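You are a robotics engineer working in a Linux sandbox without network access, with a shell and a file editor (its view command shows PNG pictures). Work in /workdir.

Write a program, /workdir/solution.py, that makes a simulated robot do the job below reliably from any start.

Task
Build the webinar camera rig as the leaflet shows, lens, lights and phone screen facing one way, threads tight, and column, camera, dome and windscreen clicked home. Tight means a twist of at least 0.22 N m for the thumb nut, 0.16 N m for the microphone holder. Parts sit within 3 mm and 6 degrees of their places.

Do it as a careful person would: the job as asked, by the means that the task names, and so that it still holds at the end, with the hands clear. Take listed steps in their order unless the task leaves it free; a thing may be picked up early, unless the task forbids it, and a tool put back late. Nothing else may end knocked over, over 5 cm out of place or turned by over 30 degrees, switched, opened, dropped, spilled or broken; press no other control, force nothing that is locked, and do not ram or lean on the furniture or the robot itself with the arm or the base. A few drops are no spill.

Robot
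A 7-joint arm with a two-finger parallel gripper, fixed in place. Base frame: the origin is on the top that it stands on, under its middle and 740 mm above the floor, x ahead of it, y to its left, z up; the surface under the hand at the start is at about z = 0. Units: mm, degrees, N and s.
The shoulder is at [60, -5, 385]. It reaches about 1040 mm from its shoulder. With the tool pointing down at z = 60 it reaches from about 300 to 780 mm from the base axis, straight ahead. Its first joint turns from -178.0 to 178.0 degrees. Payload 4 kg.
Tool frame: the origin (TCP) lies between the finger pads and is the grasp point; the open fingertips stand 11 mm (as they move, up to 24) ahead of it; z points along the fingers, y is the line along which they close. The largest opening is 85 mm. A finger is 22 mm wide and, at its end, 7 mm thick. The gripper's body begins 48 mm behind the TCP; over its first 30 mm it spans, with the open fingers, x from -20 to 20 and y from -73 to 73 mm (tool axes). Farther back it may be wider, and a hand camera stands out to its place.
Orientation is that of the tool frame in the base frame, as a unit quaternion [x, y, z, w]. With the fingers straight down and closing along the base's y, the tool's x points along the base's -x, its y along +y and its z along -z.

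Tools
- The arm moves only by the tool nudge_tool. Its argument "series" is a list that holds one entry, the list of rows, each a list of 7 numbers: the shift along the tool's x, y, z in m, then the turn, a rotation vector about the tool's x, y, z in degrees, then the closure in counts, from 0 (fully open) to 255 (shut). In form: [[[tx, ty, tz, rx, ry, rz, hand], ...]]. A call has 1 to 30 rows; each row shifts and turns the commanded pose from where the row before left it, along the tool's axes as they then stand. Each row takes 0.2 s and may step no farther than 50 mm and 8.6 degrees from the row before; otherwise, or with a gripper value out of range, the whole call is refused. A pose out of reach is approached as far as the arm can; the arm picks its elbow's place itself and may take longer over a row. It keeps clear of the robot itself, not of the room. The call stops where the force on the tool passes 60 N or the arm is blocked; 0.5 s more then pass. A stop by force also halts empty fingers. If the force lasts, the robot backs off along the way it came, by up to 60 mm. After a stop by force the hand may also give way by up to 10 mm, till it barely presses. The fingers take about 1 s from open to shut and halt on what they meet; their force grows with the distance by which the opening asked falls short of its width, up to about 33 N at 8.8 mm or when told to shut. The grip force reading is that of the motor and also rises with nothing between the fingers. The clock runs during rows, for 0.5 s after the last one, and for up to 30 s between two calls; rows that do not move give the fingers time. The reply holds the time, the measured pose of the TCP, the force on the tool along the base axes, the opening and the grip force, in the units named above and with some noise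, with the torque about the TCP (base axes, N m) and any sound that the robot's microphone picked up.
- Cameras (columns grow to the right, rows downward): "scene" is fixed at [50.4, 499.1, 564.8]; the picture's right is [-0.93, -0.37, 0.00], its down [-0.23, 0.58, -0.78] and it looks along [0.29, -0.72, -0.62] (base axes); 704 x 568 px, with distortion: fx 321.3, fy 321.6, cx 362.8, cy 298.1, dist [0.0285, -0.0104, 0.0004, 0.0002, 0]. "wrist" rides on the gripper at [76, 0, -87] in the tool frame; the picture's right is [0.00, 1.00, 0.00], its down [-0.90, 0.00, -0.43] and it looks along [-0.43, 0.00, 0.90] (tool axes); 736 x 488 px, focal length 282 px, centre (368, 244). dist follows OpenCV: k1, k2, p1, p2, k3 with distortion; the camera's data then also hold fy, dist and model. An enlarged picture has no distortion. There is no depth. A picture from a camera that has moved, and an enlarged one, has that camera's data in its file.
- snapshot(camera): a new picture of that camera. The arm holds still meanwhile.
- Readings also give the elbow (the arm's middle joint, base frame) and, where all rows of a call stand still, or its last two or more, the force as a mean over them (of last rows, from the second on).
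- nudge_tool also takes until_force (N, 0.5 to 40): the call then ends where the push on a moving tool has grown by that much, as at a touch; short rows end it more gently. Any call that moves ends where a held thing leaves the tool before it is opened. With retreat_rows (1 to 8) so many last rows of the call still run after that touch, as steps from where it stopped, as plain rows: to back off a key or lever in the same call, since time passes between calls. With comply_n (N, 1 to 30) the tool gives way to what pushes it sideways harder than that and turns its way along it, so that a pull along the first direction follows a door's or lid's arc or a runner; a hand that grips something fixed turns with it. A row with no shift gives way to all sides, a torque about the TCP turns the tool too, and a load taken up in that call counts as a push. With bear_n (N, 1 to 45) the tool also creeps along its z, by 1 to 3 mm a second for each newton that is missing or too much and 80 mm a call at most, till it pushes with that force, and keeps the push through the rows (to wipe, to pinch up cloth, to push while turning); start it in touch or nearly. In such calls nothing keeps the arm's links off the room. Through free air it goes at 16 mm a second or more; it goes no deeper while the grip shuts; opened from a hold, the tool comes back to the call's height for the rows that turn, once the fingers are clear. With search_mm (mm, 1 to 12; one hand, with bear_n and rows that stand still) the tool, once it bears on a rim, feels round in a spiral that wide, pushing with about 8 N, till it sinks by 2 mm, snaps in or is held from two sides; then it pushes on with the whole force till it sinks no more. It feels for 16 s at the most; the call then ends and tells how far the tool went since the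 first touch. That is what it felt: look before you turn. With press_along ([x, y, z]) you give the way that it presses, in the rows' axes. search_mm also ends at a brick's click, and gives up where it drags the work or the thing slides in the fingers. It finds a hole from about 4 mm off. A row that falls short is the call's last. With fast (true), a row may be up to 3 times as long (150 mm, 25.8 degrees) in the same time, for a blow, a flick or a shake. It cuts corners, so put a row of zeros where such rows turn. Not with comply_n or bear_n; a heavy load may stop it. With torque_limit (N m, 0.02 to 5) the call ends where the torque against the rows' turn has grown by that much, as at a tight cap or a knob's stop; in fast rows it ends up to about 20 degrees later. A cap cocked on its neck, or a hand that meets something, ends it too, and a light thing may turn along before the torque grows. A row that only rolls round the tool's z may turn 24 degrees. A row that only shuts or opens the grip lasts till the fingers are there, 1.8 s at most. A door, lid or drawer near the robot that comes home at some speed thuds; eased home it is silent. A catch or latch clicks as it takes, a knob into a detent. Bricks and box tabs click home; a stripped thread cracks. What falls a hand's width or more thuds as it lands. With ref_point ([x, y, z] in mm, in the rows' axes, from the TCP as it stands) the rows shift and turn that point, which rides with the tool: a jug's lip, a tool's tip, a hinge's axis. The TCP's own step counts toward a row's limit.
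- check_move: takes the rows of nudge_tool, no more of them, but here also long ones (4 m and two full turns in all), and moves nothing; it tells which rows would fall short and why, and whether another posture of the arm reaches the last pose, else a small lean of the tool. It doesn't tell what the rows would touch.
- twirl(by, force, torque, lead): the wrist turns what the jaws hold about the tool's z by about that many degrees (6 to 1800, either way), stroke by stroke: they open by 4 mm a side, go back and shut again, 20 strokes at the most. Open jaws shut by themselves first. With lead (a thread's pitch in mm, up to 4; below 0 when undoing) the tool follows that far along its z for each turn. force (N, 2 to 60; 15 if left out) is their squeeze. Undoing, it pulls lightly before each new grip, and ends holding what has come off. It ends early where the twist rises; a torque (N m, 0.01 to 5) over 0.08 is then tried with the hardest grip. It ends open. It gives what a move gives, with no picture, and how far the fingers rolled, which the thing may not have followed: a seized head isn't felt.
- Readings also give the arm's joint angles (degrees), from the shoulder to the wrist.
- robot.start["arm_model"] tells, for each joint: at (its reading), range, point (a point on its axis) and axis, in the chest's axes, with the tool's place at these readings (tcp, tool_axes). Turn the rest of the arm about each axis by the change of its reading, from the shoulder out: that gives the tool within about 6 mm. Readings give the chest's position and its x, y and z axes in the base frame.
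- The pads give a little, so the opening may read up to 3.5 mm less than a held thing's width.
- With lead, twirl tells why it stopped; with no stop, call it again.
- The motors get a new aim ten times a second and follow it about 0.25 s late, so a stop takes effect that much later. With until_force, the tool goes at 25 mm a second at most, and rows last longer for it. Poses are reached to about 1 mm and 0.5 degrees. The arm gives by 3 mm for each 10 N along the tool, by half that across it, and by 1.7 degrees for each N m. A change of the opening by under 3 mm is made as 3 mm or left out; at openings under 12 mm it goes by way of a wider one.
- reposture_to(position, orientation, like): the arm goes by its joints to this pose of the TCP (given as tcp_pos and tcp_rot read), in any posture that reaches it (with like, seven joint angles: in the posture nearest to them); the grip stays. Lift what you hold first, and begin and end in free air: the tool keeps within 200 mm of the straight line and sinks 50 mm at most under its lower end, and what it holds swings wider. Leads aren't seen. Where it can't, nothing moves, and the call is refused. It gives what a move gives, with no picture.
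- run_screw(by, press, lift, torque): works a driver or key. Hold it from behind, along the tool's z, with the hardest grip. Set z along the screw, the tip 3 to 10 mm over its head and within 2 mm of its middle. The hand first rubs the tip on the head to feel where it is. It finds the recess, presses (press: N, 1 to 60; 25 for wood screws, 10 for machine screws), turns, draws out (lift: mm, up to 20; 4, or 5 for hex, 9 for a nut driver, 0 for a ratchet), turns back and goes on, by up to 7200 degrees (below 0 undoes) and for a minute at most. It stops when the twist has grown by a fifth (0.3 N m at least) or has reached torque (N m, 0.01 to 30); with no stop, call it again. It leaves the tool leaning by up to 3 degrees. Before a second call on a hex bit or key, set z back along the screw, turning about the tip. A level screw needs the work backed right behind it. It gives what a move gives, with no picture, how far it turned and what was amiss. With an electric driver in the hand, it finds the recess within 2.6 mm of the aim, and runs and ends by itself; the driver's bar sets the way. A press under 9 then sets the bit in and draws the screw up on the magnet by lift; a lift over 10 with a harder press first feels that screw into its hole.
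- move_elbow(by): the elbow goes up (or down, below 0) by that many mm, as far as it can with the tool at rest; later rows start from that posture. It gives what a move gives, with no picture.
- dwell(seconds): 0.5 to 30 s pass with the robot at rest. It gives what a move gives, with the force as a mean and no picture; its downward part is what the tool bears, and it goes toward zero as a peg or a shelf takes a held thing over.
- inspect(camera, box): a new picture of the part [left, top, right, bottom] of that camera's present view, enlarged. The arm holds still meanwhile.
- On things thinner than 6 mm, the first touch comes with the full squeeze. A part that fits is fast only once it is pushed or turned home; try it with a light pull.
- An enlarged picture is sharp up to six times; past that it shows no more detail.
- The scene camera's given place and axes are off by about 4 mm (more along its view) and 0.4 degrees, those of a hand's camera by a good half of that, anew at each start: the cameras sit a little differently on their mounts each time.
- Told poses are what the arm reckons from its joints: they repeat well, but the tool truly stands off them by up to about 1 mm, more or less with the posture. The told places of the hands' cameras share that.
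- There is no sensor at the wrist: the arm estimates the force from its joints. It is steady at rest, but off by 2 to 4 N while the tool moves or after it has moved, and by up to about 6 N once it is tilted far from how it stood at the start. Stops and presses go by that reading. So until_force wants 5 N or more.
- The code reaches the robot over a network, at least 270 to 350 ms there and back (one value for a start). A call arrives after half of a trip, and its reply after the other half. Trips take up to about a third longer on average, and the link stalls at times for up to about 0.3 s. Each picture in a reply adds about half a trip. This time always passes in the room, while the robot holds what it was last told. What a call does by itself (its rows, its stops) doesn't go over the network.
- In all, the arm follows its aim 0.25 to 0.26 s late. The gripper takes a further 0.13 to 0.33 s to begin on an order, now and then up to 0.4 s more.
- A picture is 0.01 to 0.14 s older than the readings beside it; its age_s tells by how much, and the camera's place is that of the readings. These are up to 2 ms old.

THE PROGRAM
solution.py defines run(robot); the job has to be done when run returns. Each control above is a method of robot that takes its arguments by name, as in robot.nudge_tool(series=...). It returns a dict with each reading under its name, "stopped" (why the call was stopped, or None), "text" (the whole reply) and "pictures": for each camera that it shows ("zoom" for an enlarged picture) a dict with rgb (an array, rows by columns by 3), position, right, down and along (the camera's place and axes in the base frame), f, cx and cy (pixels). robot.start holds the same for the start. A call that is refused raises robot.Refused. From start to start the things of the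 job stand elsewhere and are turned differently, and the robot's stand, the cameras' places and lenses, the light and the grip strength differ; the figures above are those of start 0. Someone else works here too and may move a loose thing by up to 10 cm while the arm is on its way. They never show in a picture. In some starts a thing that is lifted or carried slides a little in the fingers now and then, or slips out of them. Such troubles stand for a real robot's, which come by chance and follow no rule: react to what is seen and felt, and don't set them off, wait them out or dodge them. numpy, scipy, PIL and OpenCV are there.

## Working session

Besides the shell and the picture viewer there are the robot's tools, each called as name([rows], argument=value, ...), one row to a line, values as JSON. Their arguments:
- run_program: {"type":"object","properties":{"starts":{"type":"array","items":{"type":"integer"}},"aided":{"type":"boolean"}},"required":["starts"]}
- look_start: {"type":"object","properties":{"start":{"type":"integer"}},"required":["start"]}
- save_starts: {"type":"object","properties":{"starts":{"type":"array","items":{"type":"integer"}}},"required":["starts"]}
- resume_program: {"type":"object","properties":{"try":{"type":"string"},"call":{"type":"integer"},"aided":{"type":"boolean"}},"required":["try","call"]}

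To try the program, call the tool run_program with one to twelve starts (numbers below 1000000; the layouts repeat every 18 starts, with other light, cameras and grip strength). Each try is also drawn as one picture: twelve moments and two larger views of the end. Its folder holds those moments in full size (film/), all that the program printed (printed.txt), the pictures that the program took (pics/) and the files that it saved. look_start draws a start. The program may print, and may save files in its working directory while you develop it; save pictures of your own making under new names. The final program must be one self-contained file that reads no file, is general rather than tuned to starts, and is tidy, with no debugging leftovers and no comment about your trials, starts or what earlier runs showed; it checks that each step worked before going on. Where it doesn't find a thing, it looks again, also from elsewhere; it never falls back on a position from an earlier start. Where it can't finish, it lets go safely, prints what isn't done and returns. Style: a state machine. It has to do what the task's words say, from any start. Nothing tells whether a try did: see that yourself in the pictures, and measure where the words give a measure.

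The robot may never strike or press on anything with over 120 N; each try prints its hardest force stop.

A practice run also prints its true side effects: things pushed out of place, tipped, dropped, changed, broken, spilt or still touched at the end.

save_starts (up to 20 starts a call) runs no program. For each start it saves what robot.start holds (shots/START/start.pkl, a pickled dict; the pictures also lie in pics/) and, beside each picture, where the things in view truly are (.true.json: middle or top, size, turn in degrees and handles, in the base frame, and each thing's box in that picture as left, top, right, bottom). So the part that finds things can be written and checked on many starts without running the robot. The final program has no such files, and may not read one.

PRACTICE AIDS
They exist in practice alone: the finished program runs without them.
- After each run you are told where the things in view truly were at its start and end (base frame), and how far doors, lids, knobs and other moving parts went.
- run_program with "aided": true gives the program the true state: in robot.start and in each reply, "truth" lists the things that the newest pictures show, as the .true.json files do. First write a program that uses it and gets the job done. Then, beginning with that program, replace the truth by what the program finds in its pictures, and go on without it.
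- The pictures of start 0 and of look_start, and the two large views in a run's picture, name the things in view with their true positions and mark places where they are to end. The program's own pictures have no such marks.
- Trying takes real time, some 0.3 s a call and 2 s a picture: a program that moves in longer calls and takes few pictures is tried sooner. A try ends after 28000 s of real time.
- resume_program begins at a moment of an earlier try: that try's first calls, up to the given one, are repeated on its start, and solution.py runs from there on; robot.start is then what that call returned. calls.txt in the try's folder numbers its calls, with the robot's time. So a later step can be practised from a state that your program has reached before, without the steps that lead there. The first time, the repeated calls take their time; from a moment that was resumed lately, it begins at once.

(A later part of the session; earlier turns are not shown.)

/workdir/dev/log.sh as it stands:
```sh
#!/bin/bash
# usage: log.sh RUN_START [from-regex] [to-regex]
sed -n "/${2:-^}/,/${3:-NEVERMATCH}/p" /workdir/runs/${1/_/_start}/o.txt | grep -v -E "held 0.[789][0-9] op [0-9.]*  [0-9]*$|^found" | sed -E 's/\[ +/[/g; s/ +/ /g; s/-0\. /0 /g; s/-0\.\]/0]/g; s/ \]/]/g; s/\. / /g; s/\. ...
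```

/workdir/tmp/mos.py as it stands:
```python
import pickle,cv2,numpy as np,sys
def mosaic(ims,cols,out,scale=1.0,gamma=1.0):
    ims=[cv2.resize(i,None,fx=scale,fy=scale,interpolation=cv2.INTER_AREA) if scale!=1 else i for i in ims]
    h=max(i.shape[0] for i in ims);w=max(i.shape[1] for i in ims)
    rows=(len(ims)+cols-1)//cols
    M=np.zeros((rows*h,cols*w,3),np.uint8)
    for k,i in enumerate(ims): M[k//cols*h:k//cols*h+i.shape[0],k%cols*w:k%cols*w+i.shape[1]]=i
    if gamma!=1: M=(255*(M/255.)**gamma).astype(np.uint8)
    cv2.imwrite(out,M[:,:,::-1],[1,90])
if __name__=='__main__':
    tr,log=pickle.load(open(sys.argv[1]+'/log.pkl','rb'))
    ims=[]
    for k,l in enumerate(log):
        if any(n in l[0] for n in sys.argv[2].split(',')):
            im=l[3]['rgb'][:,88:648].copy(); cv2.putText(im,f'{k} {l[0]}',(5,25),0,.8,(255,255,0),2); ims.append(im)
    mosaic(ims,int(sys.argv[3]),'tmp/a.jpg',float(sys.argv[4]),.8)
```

View /workdir/tmp/a.jpg

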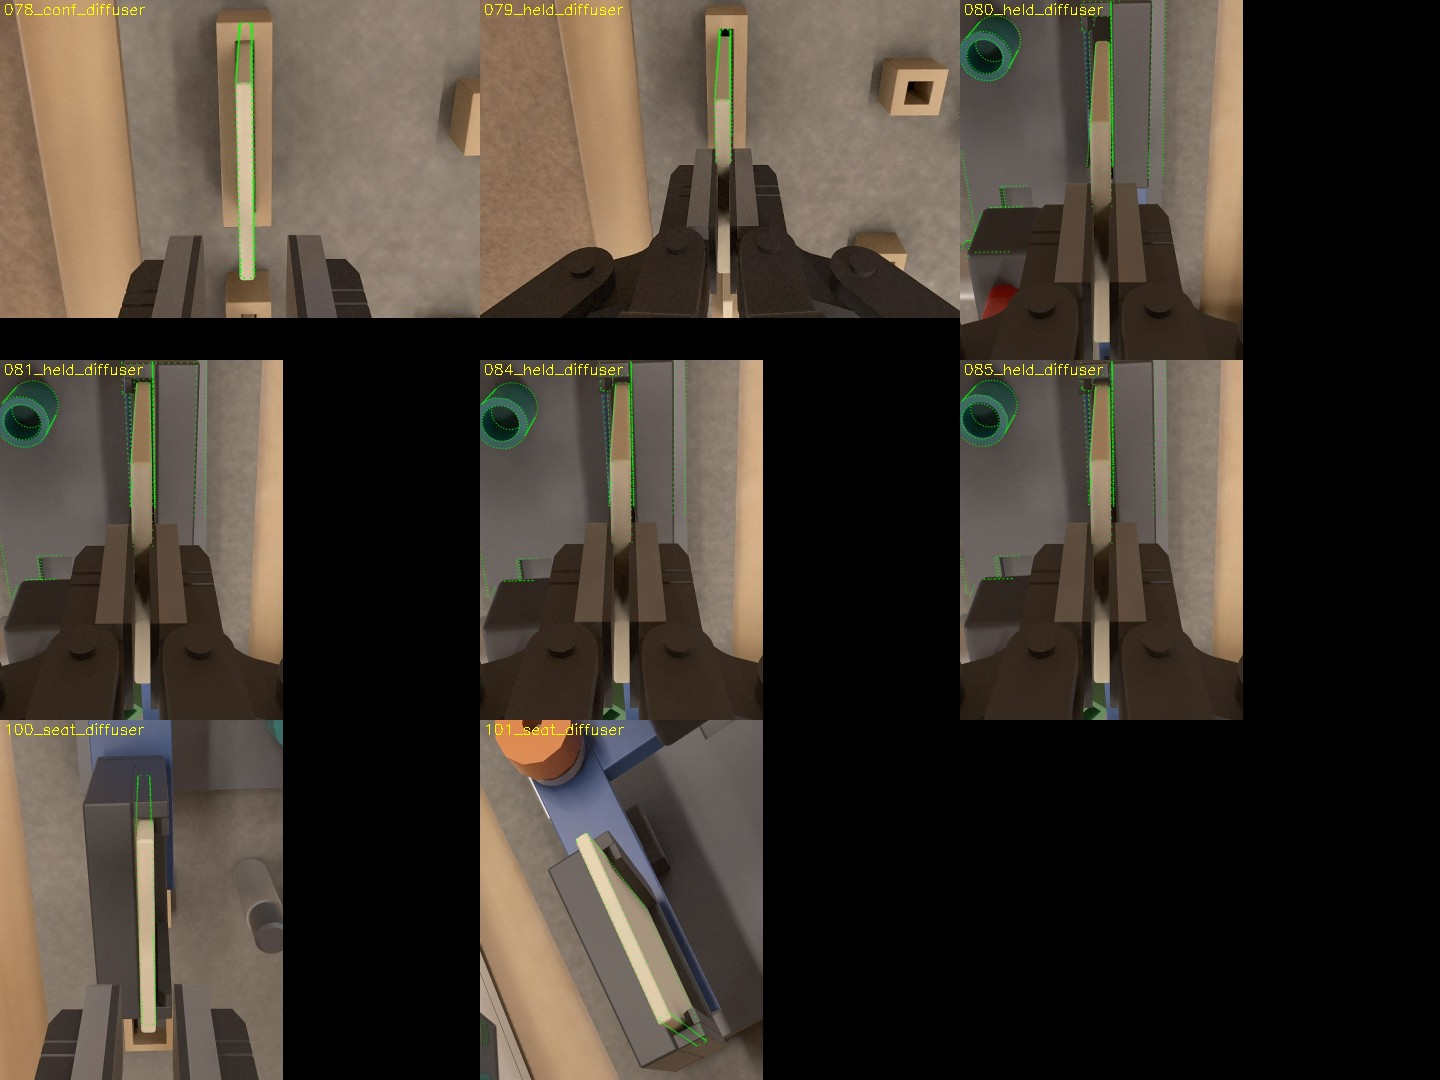

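```bash
cd /workdir && cat src/e_*.py
```

```text
# ------------------------------------------------------------------- views

class Mount:
    """What the hand camera's told place is off by, in its own axes."""

    def __init__(self):
        self.error = np.zeros(6)
        self.fix = np.eye(4)

    def set(self, error):
        self.error = error
        self.fix = pose(Rotation.from_rotvec(error[3:]).as_matrix(), error[:3])


class View:
    def __init__(self, picture, tool, opening, mount):
        axes = np.column_stack([picture["right"], picture["down"], picture["along"]])
        self.told = pose(Rotation.from_matrix(axes).as_matrix(), picture["position"])
        self.tool, self.opening, self.mount = tool, opening, mount
        if tool is not None:
            self.tool = pose(self.told[:3, :3] @ EYE[:3, :3].T, tool[:3, 3])
            self.told = self.tool @ EYE
        self.f, self.centre = picture["f"], np.array([picture["cx"], picture["cy"]]) - 0.5
        self.rgb = np.ascontiguousarray(picture["rgb"], np.uint8)
        self.size = np.array(self.rgb.shape[1::-1])
        self.cache = {}

    @property
    def camera(self):
        return self.told @ self.mount.fix

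    @property
    def eye(self):
        return self.camera[:3, 3]

    def project(self, points):
        camera = self.camera
        local = (points - camera[:3, 3]) @ camera[:3, :3]
        depth = np.maximum(local[..., 2], 1e-3)
        return local[..., :2] * (self.f / depth)[..., None] + self.centre, depth

    def rays(self, pixels):
        flat = (pixels - self.centre) / self.f
        return np.concatenate([flat, np.ones_like(flat[..., :1])], -1) @ self.camera[:3, :3].T

    def on_plane(self, pixels, height):
        rays = self.rays(pixels)
        return self.eye + rays * ((height - self.eye[2]) / np.minimum(rays[..., 2:], -1e-3))

    def in_frame(self, pixels, border=3):
        return np.all((pixels > border) & (pixels < self.size - 1 - border), -1)

    def shows(self, points, blockers=(), finger_margin=1.5):
        """Which points lie in the picture, with neither the fingers nor a blocker in front."""
        seen = self.in_frame(self.project(points)[0])
        hand = [] if self.tool is None or self.opening is None else [(fingers(round(self.opening)), self.tool, finger_margin)]
        eye = self.eye
        for shape, T, grow in hand + [(*b, -0.3) for b in blockers]:
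            middle = apply(T, shape.middle)
            share = np.clip((middle - eye) @ (points - eye).T / np.sum(np.square(points - eye), 1), 0, 1)
            index = np.flatnonzero(seen & (np.linalg.norm(eye + share[:, None] * (points - eye) - middle, axis=1) < shape.radius + 2))
            if len(index):
                back = inverse(T)
                seen[index] = ~shape.hides(apply(back, points[index]), apply(back, eye), grow)
        return seen

    def free(self):
        """A mask of the pixels that the hand doesn't cover."""
        mask = np.ones(self.rgb.shape[:2], np.float32)
        for box in screening_boxes(self.opening) if self.tool is not None else ():
            corners = apply(self.tool, box.corners(1.5))
            cv2.fillConvexPoly(mask, cv2.convexHull(np.clip(self.project(corners)[0], -3e4, 3e4).astype(np.int32)), 0)
        return mask

    def tones(self, level):
        """The picture on a scale that evens out bright and dark edges, halved `level` times."""
        if level not in self.cache:
            if level == 0:
                self.cache[0] = cv2.GaussianBlur(np.log(self.rgb.astype(np.float32) + 30), (0, 0), 0.7)
            else:
                self.cache[level] = cv2.pyrDown(self.tones(level - 1))
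        return self.cache[level]


def sample(image, pixels):
    flat = np.ascontiguousarray(pixels.reshape(-1, pixels.shape[-2], 2), np.float32)
    values = cv2.remap(image, flat, None, cv2.INTER_LINEAR, borderMode=cv2.BORDER_REPLICATE)
    return values.reshape(pixels.shape[:-1] + image.shape[2:])


def edges_in_view(shape, T, view, blockers=(), most=400):
    index = shape.edges_seen(apply(inverse(T), view.eye))
    index = index[view.shows(apply(T, shape.edge[index]), blockers)]
    if len(index) > most:
        index = index[np.linspace(0, len(index) - 1, most).astype(int)]
    return index


def measure_edges(shape, T, view, index, reach):
    """Looks across each model edge, up to `reach` mm, for the picture's edge.

    Gives the points, the directions in which they were measured, the gaps in mm and the edges' strength.
    """
    points = apply(T, shape.edge[index])
    pixels, depth = view.project(points)
    along = view.project(points + 0.5 * shape.tangent[index] @ T[:3, :3].T)[0] - pixels
    per_mm = view.f / depth
    upright = np.linalg.norm(along, axis=1) > 0.08 * per_mm
    along = unit(along)
    across = along[:, ::-1] * (1, -1)
    span = max(reach * np.median(per_mm), 2.0)
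    level = int(np.clip(np.log2(span / 5), 0, 3))
    steps = np.arange(-9, 10)
    step = span / 7
    grid = (pixels[:, None, None] + steps[:, None, None] * step * across[:, None, None]
            + np.array([-1.3, 0, 1.3])[:, None] * 2 ** level * along[:, None, None])
    profile = sample(view.tones(level), grid.reshape(len(index), -1, 2) / 2 ** level)
    profile = profile.reshape(len(index), len(steps), 3, 3).mean(2)
    slope = (profile[:, 2:] - profile[:, :-2]) * (2 ** level / (2 * step))
    grey = slope.mean(-1)
    strength = np.sqrt(grey ** 2 + 3 * np.mean((slope - grey[..., None]) ** 2, -1))
    middle = strength[:, 1:-1]
    peak = (middle >= strength[:, :-2]) & (middle > strength[:, 2:])
    merit = peak * middle ** 2 / (middle ** 2 + 0.03 ** 2) * middle ** 0.3 * np.exp(-0.5 * (steps[2:-2] / 4.5) ** 2)
    best, rows = merit.argmax(1), np.arange(len(index))
    before, top, after = (strength[rows, best + k] for k in range(3))
    offset = steps[2:-2][best] + 0.5 * (before - after) / np.minimum(before - 2 * top + after, -1e-9)
    found = upright & (merit[rows, best] > 0)
    flat = (pixels - view.centre) / view.f
    direction = np.column_stack([across, -np.sum(across * flat, 1)]) @ view.camera[:3, :3].T
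    trust = found * top ** 2 / (top ** 2 + 0.015 ** 2)
    return points, direction, np.where(found, offset, 0) * step / per_mm, trust, span / np.median(per_mm)


def edge_equations(shape, T, view, index, reach, pivot):
    """Weighted equations for a small shift and turn (about the pivot) of the shape."""
    points, direction, gap, trust, reach = measure_edges(shape, T, view, index, reach)
    noise = np.hypot(0.12, 0.3 * np.linalg.norm(points - view.eye, axis=1) / view.f)
    weight = trust / (1 + (gap / (0.35 * reach)) ** 2) ** 2 / noise ** 2 * min(1, 40 / len(index))
    return np.hstack([direction, np.cross(points - pivot, direction)]), gap, weight


def nudged(T, pivot, step):
    return moved(turned_about(T, pivot, step[3:]), step[:3])


def leeway(mm, degrees, axes=np.eye(3)):
    """The weights of a guess that is good to so many mm and degrees along and about the axes."""
    weights = np.zeros((6, 6))
    weights[:3, :3] = axes / np.square(mm) @ axes.T
    weights[3:, 3:] = axes / np.square(np.radians(degrees)) @ axes.T
    return weights


def refine(shape, T, views, reaches=(4, 2.5, 1.5, 1, 0.7), prior=None, guess=None, blockers=(), pivot=None, most=400):
    """Fits the shape's edges to the pictures, held to the guess by the prior's weights.

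    The shape's size is a seventh unknown, so that an outline that is a little off isn't taken for a change in depth.
    """
    prior = np.pad(leeway(15, 25) if prior is None else prior, (0, 1))
    prior[6, 6] = (shape.radius / 0.4) ** 2
    guess = T if guess is None else guess
    pivot = shape.middle if pivot is None else pivot
    for reach in reaches:
        seen = [(view, edges_in_view(shape, T, view, blockers, most)) for view in views]
        for _ in range(2):
            centre = apply(T, pivot)
            drift = np.r_[centre - apply(guess, pivot), Rotation.from_matrix(T[:3, :3] @ guess[:3, :3].T).as_rotvec(), 0]
            A, b = prior.copy(), -prior @ drift
            for view, index in seen:
                if len(index) > 5:
                    J, gap, weight = edge_equations(shape, T, view, index, reach, centre)
                    J = np.column_stack([J, np.sum(J[:, :3] @ T[:3, :3] * (shape.edge[index] - shape.middle), 1)])
                    A += J.T * weight @ J
                    b += J.T @ (weight * gap)
            T = nudged(T, centre, np.linalg.solve(A, b)[:6])
    return T


def matches(shape, T, views, blockers=()):
    """From 0 to 1, how well the pictures show each visible edge point of the shape in its place."""
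    found = [[]]
    for view in views:
        index = edges_in_view(shape, T, view, blockers, 1000)
        if len(index) > 5:
            gap, trust = measure_edges(shape, T, view, index, 1.5)[2:4]
            found.append(trust * np.exp(-2 * gap ** 2))
    return np.concatenate(found)


def agreement(shape, T, views, blockers=()):
    """The share of the shape's visible edges that the pictures show in their places."""
    found = matches(shape, T, views, blockers)
    return found.sum() / (len(found) + 10)


def supports(shape, poses, views, blockers=()):
    """For rival poses: the edges that speak for each, less those that it asks for in vain."""
    found = [matches(shape, T, views, blockers) for T in poses]
    return np.array([np.sum(m - 0.4) for m in found]) / (np.mean([len(m) for m in found]) + 10)


def best_fit(shape, starts, views, prior, blockers=(), pivot=None, lead=0.05):
    """The fit and its agreement from the best of several starts; the others have to beat the first by a lead."""
    reaches = (5, 2.5, 1.5, 1) if shape.radius > 60 else (2.5, 1.5, 1)
    fits = [refine(shape, T, views, reaches, prior, None, blockers, pivot, 150) for T in starts]
    merits = supports(shape, fits, views, blockers)
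    best = np.argmax(merits + lead * (np.arange(len(fits)) == 0))
    T = refine(shape, fits[best], views, (1, 0.7), prior, fits[best] if best else starts[0], blockers, pivot)
    return T, agreement(shape, T, views, blockers)


class Group:
    """The edges that several things have near a point, to be fitted as one shape in the base frame."""

    def __init__(self, things, middle, radius):
        self.things, self.middle, self.radius = things, middle, radius
        self.edge = np.vstack([apply(T, shape.edge) for shape, T in things])
        self.tangent = np.vstack([shape.tangent @ T[:3, :3].T for shape, T in things])
        self.starts = np.cumsum([0] + [len(shape.edge) for shape, _ in things])
        self.near = np.linalg.norm(self.edge - middle, axis=1) < radius

    def edges_seen(self, eye):
        eyes = [apply(inverse(T), eye) for _, T in self.things]
        index = np.concatenate([shape.edges_seen(e) + k for (shape, _), e, k in zip(self.things, eyes, self.starts)])
        index = index[self.near[index]]
        for (shape, T), local in zip(self.things, eyes):
            index = index[~shape.hides(apply(inverse(T), self.edge[index]), local, -0.4)]
        return index


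def calibrate(views, board, fixed, reaches=(5, 4, 3, 2, 1.5, 1, 1, 0.7)):
    """Fits the camera's mount and the board's pose to the fingers and to the things that are fixed to the board."""
    mount, pads, priors = views[0].mount, PadLines(), (leeway([1.5, 1.5, 3], 0.25), leeway([50, 50, 0.7], [0.08, 0.08, 9]))
    for reach in np.repeat(reaches, 2):
        centre = board[:3, 3]
        A = np.block([[priors[0], np.zeros((6, 6))], [np.zeros((6, 6)), priors[1]]])
        lean = Rotation.from_matrix(board[:3, :3]).apply(Z)
        b = -A @ np.r_[mount.error, 0, 0, centre[2], -lean[1], lean[0], 0]
        for view in views:
            shown = np.flatnonzero(view.in_frame(view.project(apply(view.tool, pads.edge))[0]))
            seen = [(shape, board @ T, edges_in_view(shape, board @ T, view), 1) for shape, T in fixed]
            for shape, T, index, on_board in [*seen, (pads, view.tool, shown, 0)]:
                if len(index) > 20:
                    J, gap, weight = edge_equations(shape, T, view, index, reach if on_board else 0.7, centre)
                    turning = J[:, 3:] + np.cross(centre - view.eye, J[:, :3])
                    J = np.hstack([-J[:, :3] @ view.camera[:3, :3], -turning @ view.camera[:3, :3], on_board * J])
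                    A += J.T * weight @ J
                    b += J.T @ (weight * gap)
        step = np.linalg.solve(A, b)
        mount.set(mount.error + step[:6])
        board = nudged(board, centre, step[6:])
    return board
```

```bash
cd /workdir && cat src/f_*.py; cat dev/lib.py | head -80
```

```text
# ------------------------------------------------- what pictures say of poses

# Hue, its tolerance and the least saturation, all against the grey of the mat.
HUES = {"red": (-8, 24, 0.45), "orange": (-54, 15, 0.6), "yellow": (-82, 14, 0.55), "green": (-141, 20, 0.3),
        "teal": (177, 20, 0.3), "blue": (123, 25, 0.25), "pink": (10, 40, 0.12), "wood": (-55, 22, 0.24)}


def ramp(values, low, high):
    return np.clip((values - low) / (high - low), 0, 1)


def paint_evidence(tones, paint):
    """From -1 to 1, how much each pixel speaks for the paint."""
    light, red, blue = tones.mean(-1), tones[..., 0] - tones[..., 1], tones[..., 2] - tones[..., 1]
    chroma = np.hypot(red, blue)
    grey = ramp(chroma, 0.3, 0.16)
    if paint in HUES:
        hue, tolerance, least = HUES[paint]
        off = np.abs((np.degrees(np.arctan2(blue, red)) - hue + 180) % 360 - 180)
        return 2 * ramp(off, 1.3 * tolerance, 0.7 * tolerance) * ramp(chroma, 0.8 * least, 1.2 * least) - 1
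    if paint in ("black", "foot"):
        return 1.7 * ramp(chroma, 0.45, 0.25) * ramp(2 * np.minimum(blue, 0.12) - light, 0.1, 0.55) - 0.9
    if paint == "metal":
        return grey * (0.6 + 0.8 * ramp(np.abs(light), 0.12, 0.5)) - 0.7
    if paint == "white":
        return 2 * grey * ramp(light, 0.2, 0.5) - 1
    if paint == "paper":
        return 1.6 * grey * ramp(light, 0.05, 0.35) - 0.6
    if paint == "lamp":
        return 2 * ramp(tones[..., 1], 0.05, 0.45) * ramp(red, 0.45, 0.3) - 1
    if paint == "cream":
        return 1.6 * ramp(red, 0.2, 0.1) * ramp(light - blue, 0.1, 0.35) * ramp(chroma, 0.5, 0.35) - 0.8
    return 0.8 * grey - 0.5


class Evidence:
    """A view's maps of paints and of edge directions, at any blur."""

    def __init__(self, view, grey, distance):
        self.view, self.maps = view, {}
        self.level = int(np.clip(np.log2(view.f / distance / 1.4), 0, 2))
        self.per_mm = view.f / distance / 2 ** self.level
        self.free = self.halved(view.free, self.level)
        self.grey = grey.astype(np.float32)
        self.forget()

    def forget(self):
        """Drops what was made for the last search."""
        self.maps = {key: value for key, value in self.maps.items() if key == ("edges", 0)}
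        self.open = cv2.copyMakeBorder(self.free, 1, 1, 1, 1, cv2.BORDER_CONSTANT)

    def explain(self, shape, T, filled=True):
        """Takes the pixels of a known thing, or only its outlines, out of all scores."""
        for outline in shape.outlines:
            pixels, depth = self.view.project(apply(T, outline))
            if depth.min() > 10:
                hull = cv2.convexHull(np.clip(8 * (pixels / 2 ** self.level + 1), -1e6, 1e6).astype(np.int32))
                cv2.polylines(self.open, [hull], True, 0, int(2 * self.per_mm) + 1, shift=3)
                if filled:
                    cv2.fillConvexPoly(self.open, hull, 0, shift=3)

    @staticmethod
    def halved(image, times):
        for _ in range(times):
            image = cv2.pyrDown(image)
        return image

    def paints(self, names):
        tones = np.log(self.halved(self.view.rgb.astype(np.float32), self.level) + 4) - self.grey
        return [paint_evidence(tones, paint) * self.free for paint in names]

    def edges(self):
        """Thin edges as vectors of twice their angle, so that texture cancels out when blurred."""
        tones = self.view.tones(self.level)
        self.view.cache.clear()
        dx, dy = (cv2.Sobel(tones, -1, *order, scale=1 / 8) for order in ((1, 0), (0, 1)))
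        dx, dy = (2 * d - d.mean(-1, keepdims=True) for d in (dx, dy))
        field = np.dstack([np.mean(dx * dx - dy * dy, -1), np.mean(2 * dx * dy, -1)])
        power = np.linalg.norm(field, axis=-1) + 1e-9
        half = np.arctan2(field[..., 1], field[..., 0]) / 2
        grid = np.dstack(np.meshgrid(*map(np.arange, power.shape[::-1])))
        step = np.dstack([np.cos(half), np.sin(half)])
        crest = (power >= sample(power, grid + step)) & (power > sample(power, grid - step))
        return -field * (crest * self.free / (power + 0.028 ** 2))[..., None]

    def blurred(self, what, mm):
        """The map of the edges or of some paints, one under the other, and its pixels per pixel of the view."""
        if what == "open":
            return self.open, self.open.shape[::-1], 0.5 ** self.level
        if (what, 0) not in self.maps:
            self.maps[what, 0] = [m.astype(np.float16) for m in ([self.edges()] if what == "edges" else self.paints(what))]
        if (what, mm) not in self.maps:
            self.maps = {key: value for key, value in self.maps.items() if key[0] != what or key[1] == 0}
            sigma = max(mm * self.per_mm, 0.8)
            times = int(max(np.log2(sigma), 0))
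            maps = [self.halved(m.astype(np.float32), times) for m in self.maps[what, 0]]
            maps = [cv2.GaussianBlur(m, (0, 0), 0.85 * sigma / 2 ** times) for m in maps]
            gain = 2.5 * sigma if what == "edges" else 1
            maps = [cv2.copyMakeBorder(m * np.float32(gain), 1, 1, 1, 1, cv2.BORDER_CONSTANT) for m in maps]
            self.maps[what, mm] = np.vstack(maps), maps[0].shape[1::-1], 0.5 ** (self.level + times)
        return self.maps[what, mm]

    def read(self, what, mm, flat, layer=0):
        """The map's values at points given on the camera's unit plane."""
        image, size, scale = self.blurred(what, mm)
        x, y = (np.clip(flat[k] * np.float32(self.view.f * scale) + np.float32(self.view.centre[k] * scale + 1),
                        0, size[k] - 1) for k in (0, 1))
        return cv2.remap(image, x, y + layer * size[1], cv2.INTER_LINEAR)

    def score(self, shape, poses, mm, stride=1):
        """How well the shape at each pose explains the picture's edges and paints, and what share of it is seen."""
        edge, tangent, skin, paint, length, area = shape.looks
        seen = inverse(self.view.camera) @ poses
        sight = np.argmax((inverse(seen)[:, :3, 3] - shape.middle) @ SIGHTS.T, 1)
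        rot, pos = seen[:, :3, :3].astype(np.float32), seen[:, :3, 3:].astype(np.float32)

        def turned(points):
            return np.moveaxis(rot @ np.swapaxes(points[sight, ::stride], 1, 2), 1, 0)

        def flattened(points):
            p = turned(points) + np.moveaxis(pos, 1, 0)
            return p[:2] / np.maximum(p[2], 1)

        skin, edge = flattened(skin), flattened(edge)
        paints = self.read(tuple(shape.paints), 0.6 * mm, skin, paint[sight, ::stride]) * self.read("open", 0, skin)
        shown = self.read("open", 0, edge)
        edges = (self.along_edges(edge, turned(tangent), mm) - 0.1) * shown
        return edges.mean(1) * length[sight] + 0.5 * paints.mean(1) * area[sight], shown.mean(1)

    def along_edges(self, flat, way, mm):
        """How well points that run some way (in the camera's axes) lie on the picture's edges."""
        dx, dy = way[:2] - flat * way[2]
        field = self.read("edges", mm, flat)
        along = (field[..., 0] * (dx * dx - dy * dy) + field[..., 1] * 2 * dx * dy) / (dx * dx + dy * dy + 1e-6)
        return np.clip(along, -0.3, 1)


def rough_mount(views):
    """The shift of the camera on its mount that puts the open fingers where the pictures show them."""
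    pads = PadLines()
    shifts = np.array(list(itertools.product(np.arange(-6, 6.1, 0.6), np.arange(-6, 6.1, 0.6), range(-10, 11))))
    points = np.moveaxis(apply(inverse(EYE), pads.edge) - shifts[:, None], 2, 0).astype(np.float32)
    way = (pads.tangent @ EYE[:3, :3]).T[:, None]
    merit = 0
    for view in views:
        evidence = Evidence(view, np.zeros(3), 200)
        evidence.free = 1
        merit = merit + evidence.along_edges(points[:2] / points[2], way, 0.8).mean(1)
    return np.r_[shifts[merit.argmax()], 0, 0, 0]


def scores(shape, poses, evidence, mm, stride=1):
    """The mean score in the views that show each pose; it counts for less where these are few."""
    batches = np.array_split(poses, len(poses) // 3000 + 1)
    total, shown = np.hstack([np.sum([e.score(shape, batch, mm, stride) for e in evidence], 0) for batch in batches])
    return total / np.sqrt((shown + 0.01) * np.maximum(shown, min(len(evidence), 2.5)))


def distinct(shape, poses, merits, count, apart):
    """The best poses of which no two are alike."""
    order = np.argsort(-merits)[:400 * count]
    marks = apply(poses[order], np.array([shape.middle, shape.middle + Z * shape.radius, shape.middle + Y * shape.radius]))
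    marks = marks[:, :2] if shape.round else marks
    left, chosen = np.ones(len(order), bool), []
    while left.any() and len(chosen) < count:
        k = left.argmax()
        chosen.append(order[k])
        left &= np.linalg.norm(marks - marks[k], axis=2).max(1) > apart
    return poses[chosen]


def evolve(shape, poses, rate, schedule, freedom=np.eye(6), brood=40):
    """Improves each pose by random steps; the schedule lists blur and step, in mm. `rate` takes poses and blur."""
    random = np.random.default_rng(0)
    rows = np.arange(len(poses))
    for blur, step in schedule:
        steps = random.normal(size=(len(poses), brood, 6)) * (random.random((len(poses), brood, 6)) < 0.55)
        steps *= step * random.uniform(0.3, 1.2, (len(poses), brood, 1))
        steps[:, 0] = 0
        steps = (steps @ freedom).reshape(-1, 6)
        parents = np.repeat(poses, brood, 0)
        young = moved(turned_about(parents, apply(parents, shape.middle[None])[:, 0], steps[:, 3:] * 1.4 / shape.radius),
                      steps[:, :3])
        merits = rate(young, blur).reshape(-1, brood)
        poses = young.reshape(-1, brood, 4, 4)[rows, merits.argmax(1)]
    return poses, merits.max(1)


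def standings(ups, step, round_shape):
    """Orientations with each of the shape's directions `ups` pointing up, turned all round in steps."""
    found = []
    for up in ups:
        yaws = np.arange(0, 360, 360 if round_shape and abs(up[2]) > 0.99 else step)
        found.append(turn(Z, yaws) @ pose(Rotation.from_rotvec(swing(up, Z)).as_matrix()))
    return np.concatenate(found)


import glob,sys,pickle,json,time
sys.path.insert(0,'/workdir/tmp')
from mos import mosaic
for _f in sorted(glob.glob('/workdir/src/[a-y]_*.py')): exec(compile(open(_f).read(),_f,'exec'))
np.set_printoptions(precision=2,suppress=True,linewidth=170)
def overlay(view,items,crop=None,gamma=.7,size=None):
    im=(255*(view.rgb/255.)**gamma).astype(np.uint8).copy(); k=1;o=np.zeros(2)
    if crop is not None:
        sh,T=items[0]; uv=view.project(apply(T,sh.edge))[0]; c=(uv.max(0)+uv.min(0))/2; r=max(10,min(400,(uv.max(0)-uv.min(0)).max()/2*crop))
        k=size/(2*r);o=c-r; im=cv2.warpAffine(im,np.array([[k,0,-o[0]*k],[0,k,-o[1]*k]]),(size,size),flags=cv2.INTER_CUBIC)
    for sh,T in items:
        idx=edges_in_view(sh,T,view,most=3000)
        for u in (view.project(apply(T,sh.edge[idx]))[0]-o)*k: cv2.circle(im,(int(u[0]*16),int(u[1]*16)),14,(0,255,0),-1,cv2.LINE_AA,4)
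    return im
def dims_fit(items,mount,iters=(3,2,1.5,1.2,1,.8,.7,.6,.6),cal=True,free=True):
    """items: list of [name,T,views,prior]; fits poses, mount and the faces of the shapes"""
    def params(sh):
        out=[]
        for k,p in enumerate(sh.pieces):
            out+= [(k,a,s) for a in range(3) for s in (0,1)] if isinstance(p,Box) else [(k,a,i) for i in range(len(p.radii)) for a in 'rz']
        return out
    def basis(sh,pts):
        P=params(sh);D=np.zeros((len(pts),len(P),3))
        for j,(k,a,s) in enumerate(P):
            p=sh.pieces[k]
            if isinstance(p,Box):
                on=np.all((pts>p.low-1e-6)&(pts<p.high+1e-6),1)&(((np.abs(pts-p.low)<1e-6)|(np.abs(pts-p.high)<1e-6)).sum(1)>=2)
                D[on&(np.abs(pts[:,a]-(p.low,p.high)[s][a])<1e-6),j,a]=1
            else:
                q=apply(inverse(p.place),pts);r=np.hypot(q[:,0],q[:,1]);on=np.abs(r-np.interp(q[:,2],p.heights,p.radii))<1e-4
                on&=(q[:,2]>p.heights[0]-1e-6)&(q[:,2]<p.heights[-1]+1e-6)
                w=np.interp(q[:,2],p.heights,np.eye(len(p.radii))[s])*on
                d=unit(q*[1,1,0]) if a=='r' else np.tile(Z,(len(q),1))
                D[:,j]=w[:,None]*(d@p.place[:3,:3].T)
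        return D
    import copy
    names=sorted({i[0] for i in items});sh={n:copy.copy(SHAPES[n]) for n in names};D={n:basis(SHAPES[n],SHAPES[n].edge) for n in names}
    off={};N=6+6*len(items)
    for n in names: off[n]=N;N+=D[n].shape[1]
    x=np.zeros(N);T0=[i[1].copy() for i in items]
    for it,reach in enumerate(np.repeat(iters,2)):
        A=np.zeros((N,N));b=np.zeros(N);Pm=leeway(2.5,.3)*(1 if cal else 1e6);A[:6,:6]=Pm;b[:6]=-Pm@mount.error*cal
        for n in names:
            s=slice(off[n],off[n]+D[n].shape[1]);w=(1/1.5**2 if free and it>3 else 1e3);A[s,s]+=np.eye(D[n].shape[1])*w;b[s]-=x[s]*w
            sh[n].edge=SHAPES[n].edge+np.einsum('pjk,j->pk',D[n],x[s])
        for k,(n,T,views,prior) in enumerate(items):
            c=apply(T,sh[n].middle);s=slice(6+6*k,12+6*k)
            drift=np.r_[c-apply(T0[k],sh[n].middle),Rotation.from_matrix(T[:3,:3]@T0[k][:3,:3].T).as_rotvec()];A[s,s]+=prior;b[s]-=prior@drift
            for v in views:
                idx=edges_in_view(SHAPES[n],T,v,most=900)
                if len(idx)<6: continue
                J,g,w=edge_equations(sh[n],T,v,idx,reach,c);F=np.zeros((len(idx),N));F[:,s]=J
                pts=apply(T,sh[n].edge[idx]);R=v.camera[:3,:3];F[:,:3]=-J[:,:3]@R;F[:,3:6]=-np.cross(pts-v.eye,J[:,:3])@R
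                F[:,off[n]:off[n]+D[n].shape[1]]=np.einsum('pjk,pk->pj',D[n][idx],J[:,:3]@T[:3,:3])
                A+=F.T*w@F;b+=F.T@(w*g)
        d=np.linalg.solve(A,b);x+=d;mount.set(mount.error+d[:6])
        for k,i in enumerate(items): i[1]=nudged(i[1],apply(i[1],sh[i[0]].middle),d[6+6*k:12+6*k])
    dg=np.diag(A)
    if free:
      for n in names:
        P=params(SHAPES[n]);line=n+': '
        for k,p in enumerate(SHAPES[n].pieces):
            t=[]
            for j,(kk,a,s) in enumerate(P):
                if kk!=k: continue
                v=(p.low,p.high)[s][a] if isinstance(p,Box) else (p.radii if a=='r' else p.heights)[s]
                t.append(f'{v+x[off[n]+j]:.1f}' if dg[off[n]+j]>8 else f'({v:g})')
            line+=('B[' if isinstance(p,Box) else 'L[')+' '.join(t)+'] '
        print(line)
    print('mount',mount.error[:3],np.degrees(mount.error[3:]))
    return sh
def load_ov(n):
    st,L=pickle.load(open(f'/workdir/data/ov{n}.pkl','rb'));M=Mount();V=[View(p,T,85,M) for p,T in L]
    tr=json.load(open(f'/workdir/shots/{n}/pics/000_scene.true.json'))['things']
    cb=[t for t in tr if t['name']=='crossbar'][0]
    return st,V,M,shift(*cb['centre'][:2])@turn(Z,cb['yaw'])@shift(0,112),tr
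def load_v(run,n,mount=None):
    d=glob.glob(f'/workdir/runs/{run.replace("_","_start")}')[0]
    p,tool,op,err,items=pickle.load(open(f'{d}/v{n:03d}.pkl','rb'));p['rgb']=cv2.imdecode(p['rgb'],1)
    if mount is None: mount=Mount();mount.set(err)
```

```bash
cd /workdir && W=140 dev/log.sh 017_36 "== right light" | head -48; echo ------; W=140 dev/log.sh 017_41 "== left diff" | head -70
```

```text
== right light call 394 base [0.9 0 -0.8][-0.2 0.1 -0.3] t 1080.10 cpu 273 real 2343
 examine light 0.63 [270 -53 19] tilt 96 [0.9 -1.4 3.4][-5.1 -3.1 0.1] [83 84]
 plan rest 8.23 tilt 19>75 w 56.0 slack 7.0 at [-17.2 23.7 45] [-105.4 -76.7 45.1] cpu 280
 confirm True 0.81 [0 0.5 -3.4][6.2 3 -0.1] 85
!! right light: no clear way with the part
 held 0.85 op 56.00 [0.1 0.2 0][-0.8 -0.7 -0.8] 88
 #432 [5] t=1160 h=2.0 F=[0.0 -2.3 1.7] row 8: TOUCH 
 examine light 0.73 [8 -104 21] tilt 90 [-0.6 -0.2 -1][-2.3 -1.6 -0.6] [89 90]
 plan rest 5.12 tilt 42>45 w 56.0 slack 7.0 at [-27.6 11.2 45] [22.6 -68.7 45.1] cpu 294
 confirm True 0.82 [0.4 0.3 -1.4][3.7 -0.6 0] 91
 held 0.82 op 56.00 [-0.6 0.3 1.1][0 0.4 0.2] 92
 #453 [5] t=1205 h=0.2 F=[-2.4 -1.3 3.9] row 8: TOUCH 
 examine light 0.65 [33 -105 45] tilt 90 [-0.6 1 0][0.1 0 0.2] [94 95]
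 plan final 4.12 tilt 45>45 w 14.0 slack 7.0 at [-3.5 5 73.7] cpu 298
 confirm True 0.81 [0.2 -0.2 0.4][0.2 0 -0.1] 96
 held 0.62 op 14.00 [-0.5 -0.4 0.8][0.4 0 0] 97
 aligned: seat moved [-0.4 0.1 0] off [-1 -1.2 19.2][-0.4 0.3 0.4]
 #476 [7] t=1248 h=17.3 F=[0.9 -0.6 3.1] row 4: TOUCH 
 #478 [9 3.5] t=1255 h=0.3 F=[0.9 -0.2 3.5] row 8: SANK went: [1.2 0.6 -16.9]
 inserted [0.7 -0.1 0.3][0 0.2 0.2] 
 seat True 0.82 [0.9 -1 0.5][-0.4 0.1 1] [99 100]
== left diffuser call 486 base [0.3 0 -0.9][-0.3 0.1 -0.4] t 1262.60 cpu 300 real 2663
 plan final 2.50 tilt 0>0 w 4.2 slack 7.0 at [0 0 77.4] cpu 302
 confirm True 0.86 [2.3 -1.4 0.6][-1 -1.5 0] 101
 held 0.79 op 4.50 [1 -0.4 0.3][0.4 0.5 0.1] 102
 aligned: seat moved [-0.1 0.3 0] off [0.3 0.1 53.2][-0.4 -0.4 0.2]
 inserted [1.3 -1.6 1.4][-0.4 -0.3 -0.3] 
 seat True 0.88 [-0.3 -0.1 0.7][0.1 -0.2 0.3] [104 105]
== right diffuser call 510 base [-0.1 -0.1 -1][-0.3 0.1 -0.1] t 1301.90 cpu 304 real 2737
 plan final 3.19 tilt 0>0 w 4.2 slack 7.0 at [0 0 77.4] cpu 304
 confirm True 0.86 [-1.9 1.8 0.8][1.3 1.6 0] 106
 held 0.80 op 4.50 [0.9 -0.2 -0.1][0.1 0.9 0] 108
 held 0.82 op 4.50 [1.2 0 0][0.1 1.4 -0.2] 109
 held 0.79 op 4.50 [0.8 0 0][0.1 1 -0.1] 110
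 aligned: seat moved [0.6 0.6 0] off [-1.4 -1.1 52.8][-0.2 0.2 0.1]
 #537 [7] t=1345 h=48.4 F=[-0.8 0.0 -0.1] row 5: TOUCH 
 #539 [9 3.5] t=1364 h=38.8 F=[3.9 -4.7 9.7] went: [3.1 3.4 -5.6]
 inserted [1.4 5.6 53.1][-0.2 0.1 1.7] 
 held 0.68 op 4.50 111
 held 0.70 op 4.50 [-5.2 0 0][0 -9.4 0.3] 112
 held 0.80 op 4.50 [-1 0 -0.2][0.1 -1.5 -0.1] 113
 aligned: seat moved [-0.2 0.7 0.1] off [0.2 0.3 53.3][0.1 -0.1 -0.1]
 #556 [7] t=1382 h=46.7 F=[-1.8 -0.6 1.8] row 5: TOUCH 
 #558 [9 3.5] t=1401 h=39.1 F=[0.4 1.2 9.5] went: [-0.8 -3.6 -6.9]
 inserted [-1.6 -3.3 53.5][0.1 -0.9 -0.5] 
 held 0.69 op 4.50 [-8.7 0.8 -26][-1.5 -86 0.5] 114
 aligned: seat moved [0.4 -1 -0.1] off [-35.8 28.5 108.3][58.8 62 -0.9]
!! right diffuser: no clear way with the part
------
== left diffuser call 453 base [-0.4 -1.5 -0.6][0 0.2 0.1] t 1081.20 cpu 178 real 2196
 plan final 2.50 tilt 0>0 w 4.2 slack 7.0 at [0 0 77.4] cpu 179
 confirm True 0.86 [2.5 0.4 0.5][0.5 -1.6 -0.2] 95
 held 0.79 op 4.30 [0.6 0.5 -0.1][-0.6 0.4 -0.7] 96
 held 0.78 op 4.30 [-0.6 0.6 -0.3][0 -1 -1.3] 97
 held 0.79 op 4.30 [-1.2 0.2 -0.5][0.1 -1.7 -0.4] 98
 aligned: seat moved [-1.1 1 0] off [0.2 0.5 53.2][0.4 0 -0.1]
 inserted [0.5 0.4 1.4][-0.2 -0.3 0.3] 
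 seat True 0.77 [0.3 -0.1 -0.3][-0.9 -0.8 -2] [100 101]
== right diffuser call 487 base [-1.2 0.2 -0.7][0 0.2 -0.2] t 1130.80 cpu 181 real 2289
 plan final 2.81 tilt 0>1 w 4.2 slack 7.0 at [0 0 77.4] cpu 182
 confirm True 0.87 [-2.6 0.1 0.3][0.5 1.7 0.1] 102
 held 0.82 op 4.30 [0.3 -0.8 -0.2][1.1 0 0.3] 103
 held 0.83 op 4.30 [0.2 0.1 -0.7][-0.3 1.1 0.4] 104
 held 0.85 op 4.30 [-0.9 -0.2 -5.4][-0.2 -2.2 0.5] 105
 aligned: seat moved [2 1.3 0.1] off [-0.3 0.1 52.1][0 0 -0.1]
 #513 [7] t=1167 h=51.8 F=[0.7 -0.3 2.7] row 3: TOUCH 
 #515 [9 3.5] t=1182 h=5.7 F=[-0.2 -0.5 1.4] row 8: SANK went: [-0.1 -2.0 -44.7]
 inserted [-10.3 -3.5 57.4][-0.2 8.3 0] 
 held 0.80 op 4.30 [-0.9 0.2 -0.2][0.5 -2.1 -0.7] 107
 held 0.84 op 4.30 [-1.9 -0.2 -0.8][-0.2 -5.4 0.5] 108
 held 0.75 op 4.30 [0.7 0.1 0.1][0.3 0.8 -0.4] 109
 aligned: seat moved [-0.4 0.6 0] off [-0.3 -1.1 52.1][0 0.2 0.2]
 #532 [7] t=1200 h=52.1 F=[0.2 -1.5 1.4] row 3: TOUCH 
 #534 [9 3.5] t=1217 h=5.8 F=[0.2 -1.5 1.8] row 8: SANK went: [0.9 -3.9 -45.4]
 inserted [-9.4 -4.8 57.2][0.4 8.7 1.9] 
 held 0.66 op 4.30 [1.4 -0.1 0.1][-0.1 2.8 0.1] 111
 held 0.64 op 4.30 112
 aligned: seat moved [-1.3 -0.1 -0.1] off [-0.4 -0.7 52.7][0 0.1 0.1]
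 #551 [7] t=1235 h=49.7 F=[-0.1 -0.3 -0.5] row 4: TOUCH 
 #553 [9 3.5] t=1255 h=46.2 F=[-3.2 1.9 7.3] went: [0.4 -0.9 -1.4]
 inserted [1.4 -2.4 54.2][0.5 0.3 1.1] 
 held 0.77 op 4.30 [1.2 0 0.1][-0.1 2.3 0] 113
 held 0.61 op 4.30 114
 held 0.60 op 4.30 [1.3 0.1 0.2][0.3 1.9 -0.5] 115
 aligned: seat moved [0.9 0.2 0] off [0 -0.3 53.3][-0.2 -0.1 0.1]
 #570 [7] t=1271 h=45.9 F=[-0.9 -0.7 1.8] row 5: TOUCH 
 #572 [9 3.5] t=1291 h=42.2 F=[-6.8 -2.5 7.6] went: [-2.5 0.9 -2.8]
!! right diffuser: the part doesn't go in
 held 0.68 op 4.30 116
 held 0.65 op 4.30 [-11.2 -1.5 -19.2][3.7 -104.5 1.4] 117
!! right diffuser: no clear way with the part
 held 0.77 op 4.30 [1.8 0.4 1.4][-0.8 8.2 -0.4] 118
!! right diffuser: the arm fell short on its way (None)
!! right diffuser: the arm fell short on its way (None)
 held 0.64 op 4.70 [0.2 -0.1 0][0.6 -1.4 -0.6] 120
!! right diffuser: the arm fell short on its way (None)
 held 0.69 op 4.70 [0.6 -0.1 0.3][-0.2 0.2 0.5] 121
!! right diffuser: the arm fell short on its way (None)
 held 0.77 op 4.30 [0.7 0.7 0.2][-0.9 1.4 -0.6] 122
 held 0.80 op 4.30 [0.9 0 0.2][-0.7 3.4 0.5] 123
 #594 [] t=1322 h=11.9 F=[-1.5 -1.9 2.1] row 1: the arm was blocked
 #597 [5] t=1325 h=14.3 F=[0.2 -1.5 1.3] row 3: TOUCH
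 examine diffuser 0.83 [-85 -136 42] tilt 0 [-29 1.7 -51.1][1.8 95.9 3.2] [124 125]
 plan final 2.76 tilt 0>1 w 4.2 slack 7.0 at [0 0 77.4] cpu 191
 confirm True 0.83 [0.1 -0.9 -0.2][-0.8 -0.3 0.4] 126
 held 0.81 op 4.30 [-0.3 0.1 0][0.6 -0.7 -1.1] 127
 held 0.82 op 4.30 [0.9 -0.9 -3.7][0 0.7 2.1] 128
 held 0.79 op 4.30 [1.3 -0.1 -0.2][-0.2 1.6 0.3] 129
 held 0.78 op 4.30 [-0.3 -0.1 0][0 -1.7 0.2] 130
 aligned: seat moved [-0.9 -0.2 0.1] off [0.3 -0.7 52.6][-0.3 0 0.1]
 #625 [7] t=1369 h=4.3 F=[0.4 0.5 0.2] row 23: TOUCH
 #627 [9 3.5] t=1388 h=3.6 F=[1.5 -1.4 6.8] went: [-0.1 -1.1 -0.3] 
 inserted [-0.1 -0.4 3.9][0 -0.5 -0.2] 
 seat True 0.68 [-2.6 0.7 9.9][-0.6 0.8 0.8] [131 132]
!! right diffuser: the part sits 2.7 mm aside 9.9 mm high and 1.3 degrees askew
 plan final 2.95 tilt 2>1 w 4.2 slack 7.0 at [0 0 77.4] cpu 193
 confirm True 0.74 [-2.3 -0.9 0.2][-0.8 -0.3 0.3] 133
!! right diffuser: the fingers closed to 0.0 mm
 examine diffuser 0.44 LOST []
```

```bash
cd /workdir && W=140 dev/log.sh 017_38 "== left diff" | grep -v -E "held|confirm True" | head -75
```

```text
== left diffuser call 422 base [-0.8 -0.3 -1][-0.4 0.1 0.1] t 1100.90 cpu 256 real 2337
 plan final 2.50 tilt 0>0 w 4.2 slack 7.0 at [0 0 77.4] cpu 257
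 aligned: seat moved [0.7 0.5 -0.1] off [0 0 52.8][-0.2 0 0.1]
 #443 [7] t=1137 h=2.4 F=[-1.5 0.8 1.2] row 23: TOUCH 
 inserted [0.1 -0.3 2.4][0 0 -0.1] 
 seat True 0.85 [0 -0.2 -0.5][-0.1 -0.2 -0.7] [93 94]
== right diffuser call 450 base [0.3 1.1 -1.2][-0.5 0.2 -0.5] t 1143.30 cpu 260 real 2409
 plan final 3.07 tilt 0>0 w 4.2 slack 7.0 at [0 0 77.4] cpu 261
 aligned: seat moved [-0.3 3.5 0] off [-0.3 0.5 53][0.3 0.1 0]
 #475 [7] t=1176 h=52.0 F=[-0.9 1.4 1.1] row 3: TOUCH 
 #477 [9 3.5] t=1196 h=46.0 F=[0.7 0.5 7.2] went: [-0.7 0.5 -5.8]
 inserted [0.4 0.6 54.1][0.1 0.4 0.6] 
 aligned: seat moved [0.3 2.1 -0.1] off [0.1 0.1 52.6][0 0 0]
 #494 [7] t=1212 h=51.8 F=[0.9 0.5 0.2] row 4: TOUCH 
 #496 [9 3.5] t=1231 h=44.1 F=[0.3 -1.0 7.3] went: [-3.3 -0.9 -4.9]
 inserted [-3.9 0.5 53.8][0.3 0.7 -0.7] 
 aligned: seat moved [0.2 1.1 0] off [0.8 0.5 52.2][0.2 -0.3 -0.4]
 inserted [-1.5 -0.5 -2.9][-0.1 0.1 0] 
 #515 [] t=1254 z=290.6 F=[-0.2 0.7 -0.6] heard: thud
 seat True 0.56 [0.2 -0.7 1.2][-0.4 -0.3 -0.3] [106 107]
== cradle call 520 base [0 11.4 -0.7][0.3 0.1 0.2] t 1257.10 cpu 264 real 2662
 examine cradle 0.83 [-225 33 25] tilt 0 [0.8 -0.3 -0.8][-0.1 -0.1 0.1] [108 109]
 plan final 3.36 tilt 30>30 w 78.0 slack 7.0 at [0 -1.1 35.1] cpu 267
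!! cradle: no clear way with the part
 #540 [5] t=1300 h=0.7 F=[-0.5 0.0 2.3] row 8: TOUCH 
 examine cradle 0.82 [-201 -72 25] tilt 0 [0.5 -0.2 -0.5][0.1 -0.6 178.8] [114 115]
 plan final 3.36 tilt 30>30 w 78.0 slack 7.0 at [0 1.1 35.1] cpu 277
!! cradle: no clear way with the part
 #563 [5] t=1340 h=0.4 F=[0.2 -1.3 0.8] row 8: TOUCH 
 examine cradle 0.83 [-201 -72 25] tilt 0 [0.2 0.1 -0.3][0.2 -0.1 -0.3] [120 121]
 plan final 3.68 tilt 30>30 w 78.0 slack 7.0 at [0 -1.1 35.1] cpu 286
!! cradle: no clear way with the part
 #584 [5] t=1381 h=-0.5 F=[-0.2 -0.2 1.4] row 8: TOUCH 
 examine cradle 0.82 [-201 -73 25] tilt 0 [0.8 0.1 0.1][-0.2 0 0] [126 127]
 plan final 3.68 tilt 30>30 w 78.0 slack 7.0 at [0 1.1 35.1] cpu 297
!! cradle: no clear way with the part
 examine cradle 0.81 [-201 -72 25] tilt 0 [0.5 -0.5 0.3][0 0.4 -179.4] [132 133]
 plan final 4.31 tilt 45>45 w 78.0 slack 7.0 at [0 -2.9 31.7] cpu 307
 aligned: seat moved [0.2 0.4 0] off [-0.3 0.3 10.6][0.1 -0.1 -0.1]
 #630 [7] t=1457 h=9.4 F=[-0.5 -0.6 3.9] row 4: TOUCH 
 #632 [9 3.5] t=1476 h=9.0 F=[-1.0 -3.7 10.5] went: [1.2 1.9 0.0]
 inserted [0.8 2.1 11][-0.1 0 1.7] 
 aligned: seat moved [1.7 -3.9 1.6] off [-0.5 -0.1 10.9][-0.2 -0.2 -0.3]
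 #649 [7] t=1492 h=8.0 F=[-0.7 -1.1 2.9] row 4: TOUCH 
 #651 [9 3.5] t=1503 h=8.1 F=[-1.6 -4.5 9.9] went: [-6.9 1.6 -0.1]
 inserted [-7 1.5 11.6][-0.1 -0.1 3.9] 
 aligned: seat moved [0.2 -2.1 0.5] off [0.3 -0.2 11.2][0 0.1 -0.2]
 #663 [7] t=1514 h=6.8 F=[-0.5 -1.2 4.7] row 4: TOUCH 
 #665 [9 3.5] t=1533 h=6.8 F=[1.5 -2.5 12.9] went: [-1.1 -2.7 -0.1]
 inserted [-2.1 -2.3 11.3][-0.1 -0.1 0.2] 
 aligned: seat moved [-0.2 -0.1 -0.2] off [-0.3 0.4 10.1][0.1 0 0.1]
 #677 [7] t=1545 h=7.0 F=[-0.2 -0.8 3.5] row 5: TOUCH 
 #679 [9 3.5] t=1564 h=7.2 F=[4.7 -0.9 10.9] went: [-0.3 -2.7 -0.1]
!! cradle: the part doesn't go in
 #688 [5] t=1577 h=0.9 F=[1.3 -2.2 1.5] row 8: TOUCH 
 examine cradle 0.79 [95 -120 26] tilt 0 [0.1 -1.1 -0.6][0.1 0 179.5] [146 147]
 plan final 4.29 tilt 45>44 w 78.0 slack 7.0 at [0 2.9 31.7] cpu 313
 aligned: seat moved [0.5 0.1 -0.1] off [0.4 0.7 11.3][0.1 -0.1 0.1]
 #715 [7] t=1614 h=7.4 F=[-1.3 -1.7 4.5] row 4: TOUCH 
 #717 [9 3.5] t=1634 h=7.2 F=[3.1 -2.3 9.4] went: [-1.3 -2.1 0.0]
!! cradle: the part doesn't go in
 #725 [5] t=1645 h=1.2 F=[1.4 -1.1 2.5] row 8: TOUCH 
 examine cradle 0.81 [96 -119 25] tilt 0 [0.4 -0.8 -1.3][-0.2 0 -1.3] [154 155]
 plan final 4.38 tilt 15>14 w 78.0 slack 7.0 at [0 -11.1 29.5] cpu 317
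!! cradle: no clear way with the part
 #748 [5] t=1685 h=0.2 F=[1.0 0.9 1.7] row 8: TOUCH 
 examine cradle 0.82 [97 -120 25] tilt 0 [-0.3 0.8 -0.1][0.1 0.3 -180] [160 161]
 plan final 4.37 tilt 15>14 w 78.0 slack 7.0 at [0 11.1 29.5] cpu 326
 confirm False 0.24 [0 0 0][0 0 0] 162
!! cradle: the part has moved
 examine cradle 0.75 [147 -106 25] tilt 3 [-51.4 -14.9 -0.1][4.3 2.5 179.8] [163 164]
 plan final 4.47 tilt 15>14 w 78.0 slack 7.0 at [0 11.1 29.5] cpu 328
!! cradle: no clear way with the part
 #780 [5] t=1741 h=0.2 F=[0.3 1.7 0.6] row 8: TOUCH 
 examine cradle 0.85 [103 -112 25] tilt 0 [0.8 -0.1 -0.4][-0.2 -0.1 0.3] [169 170]
```

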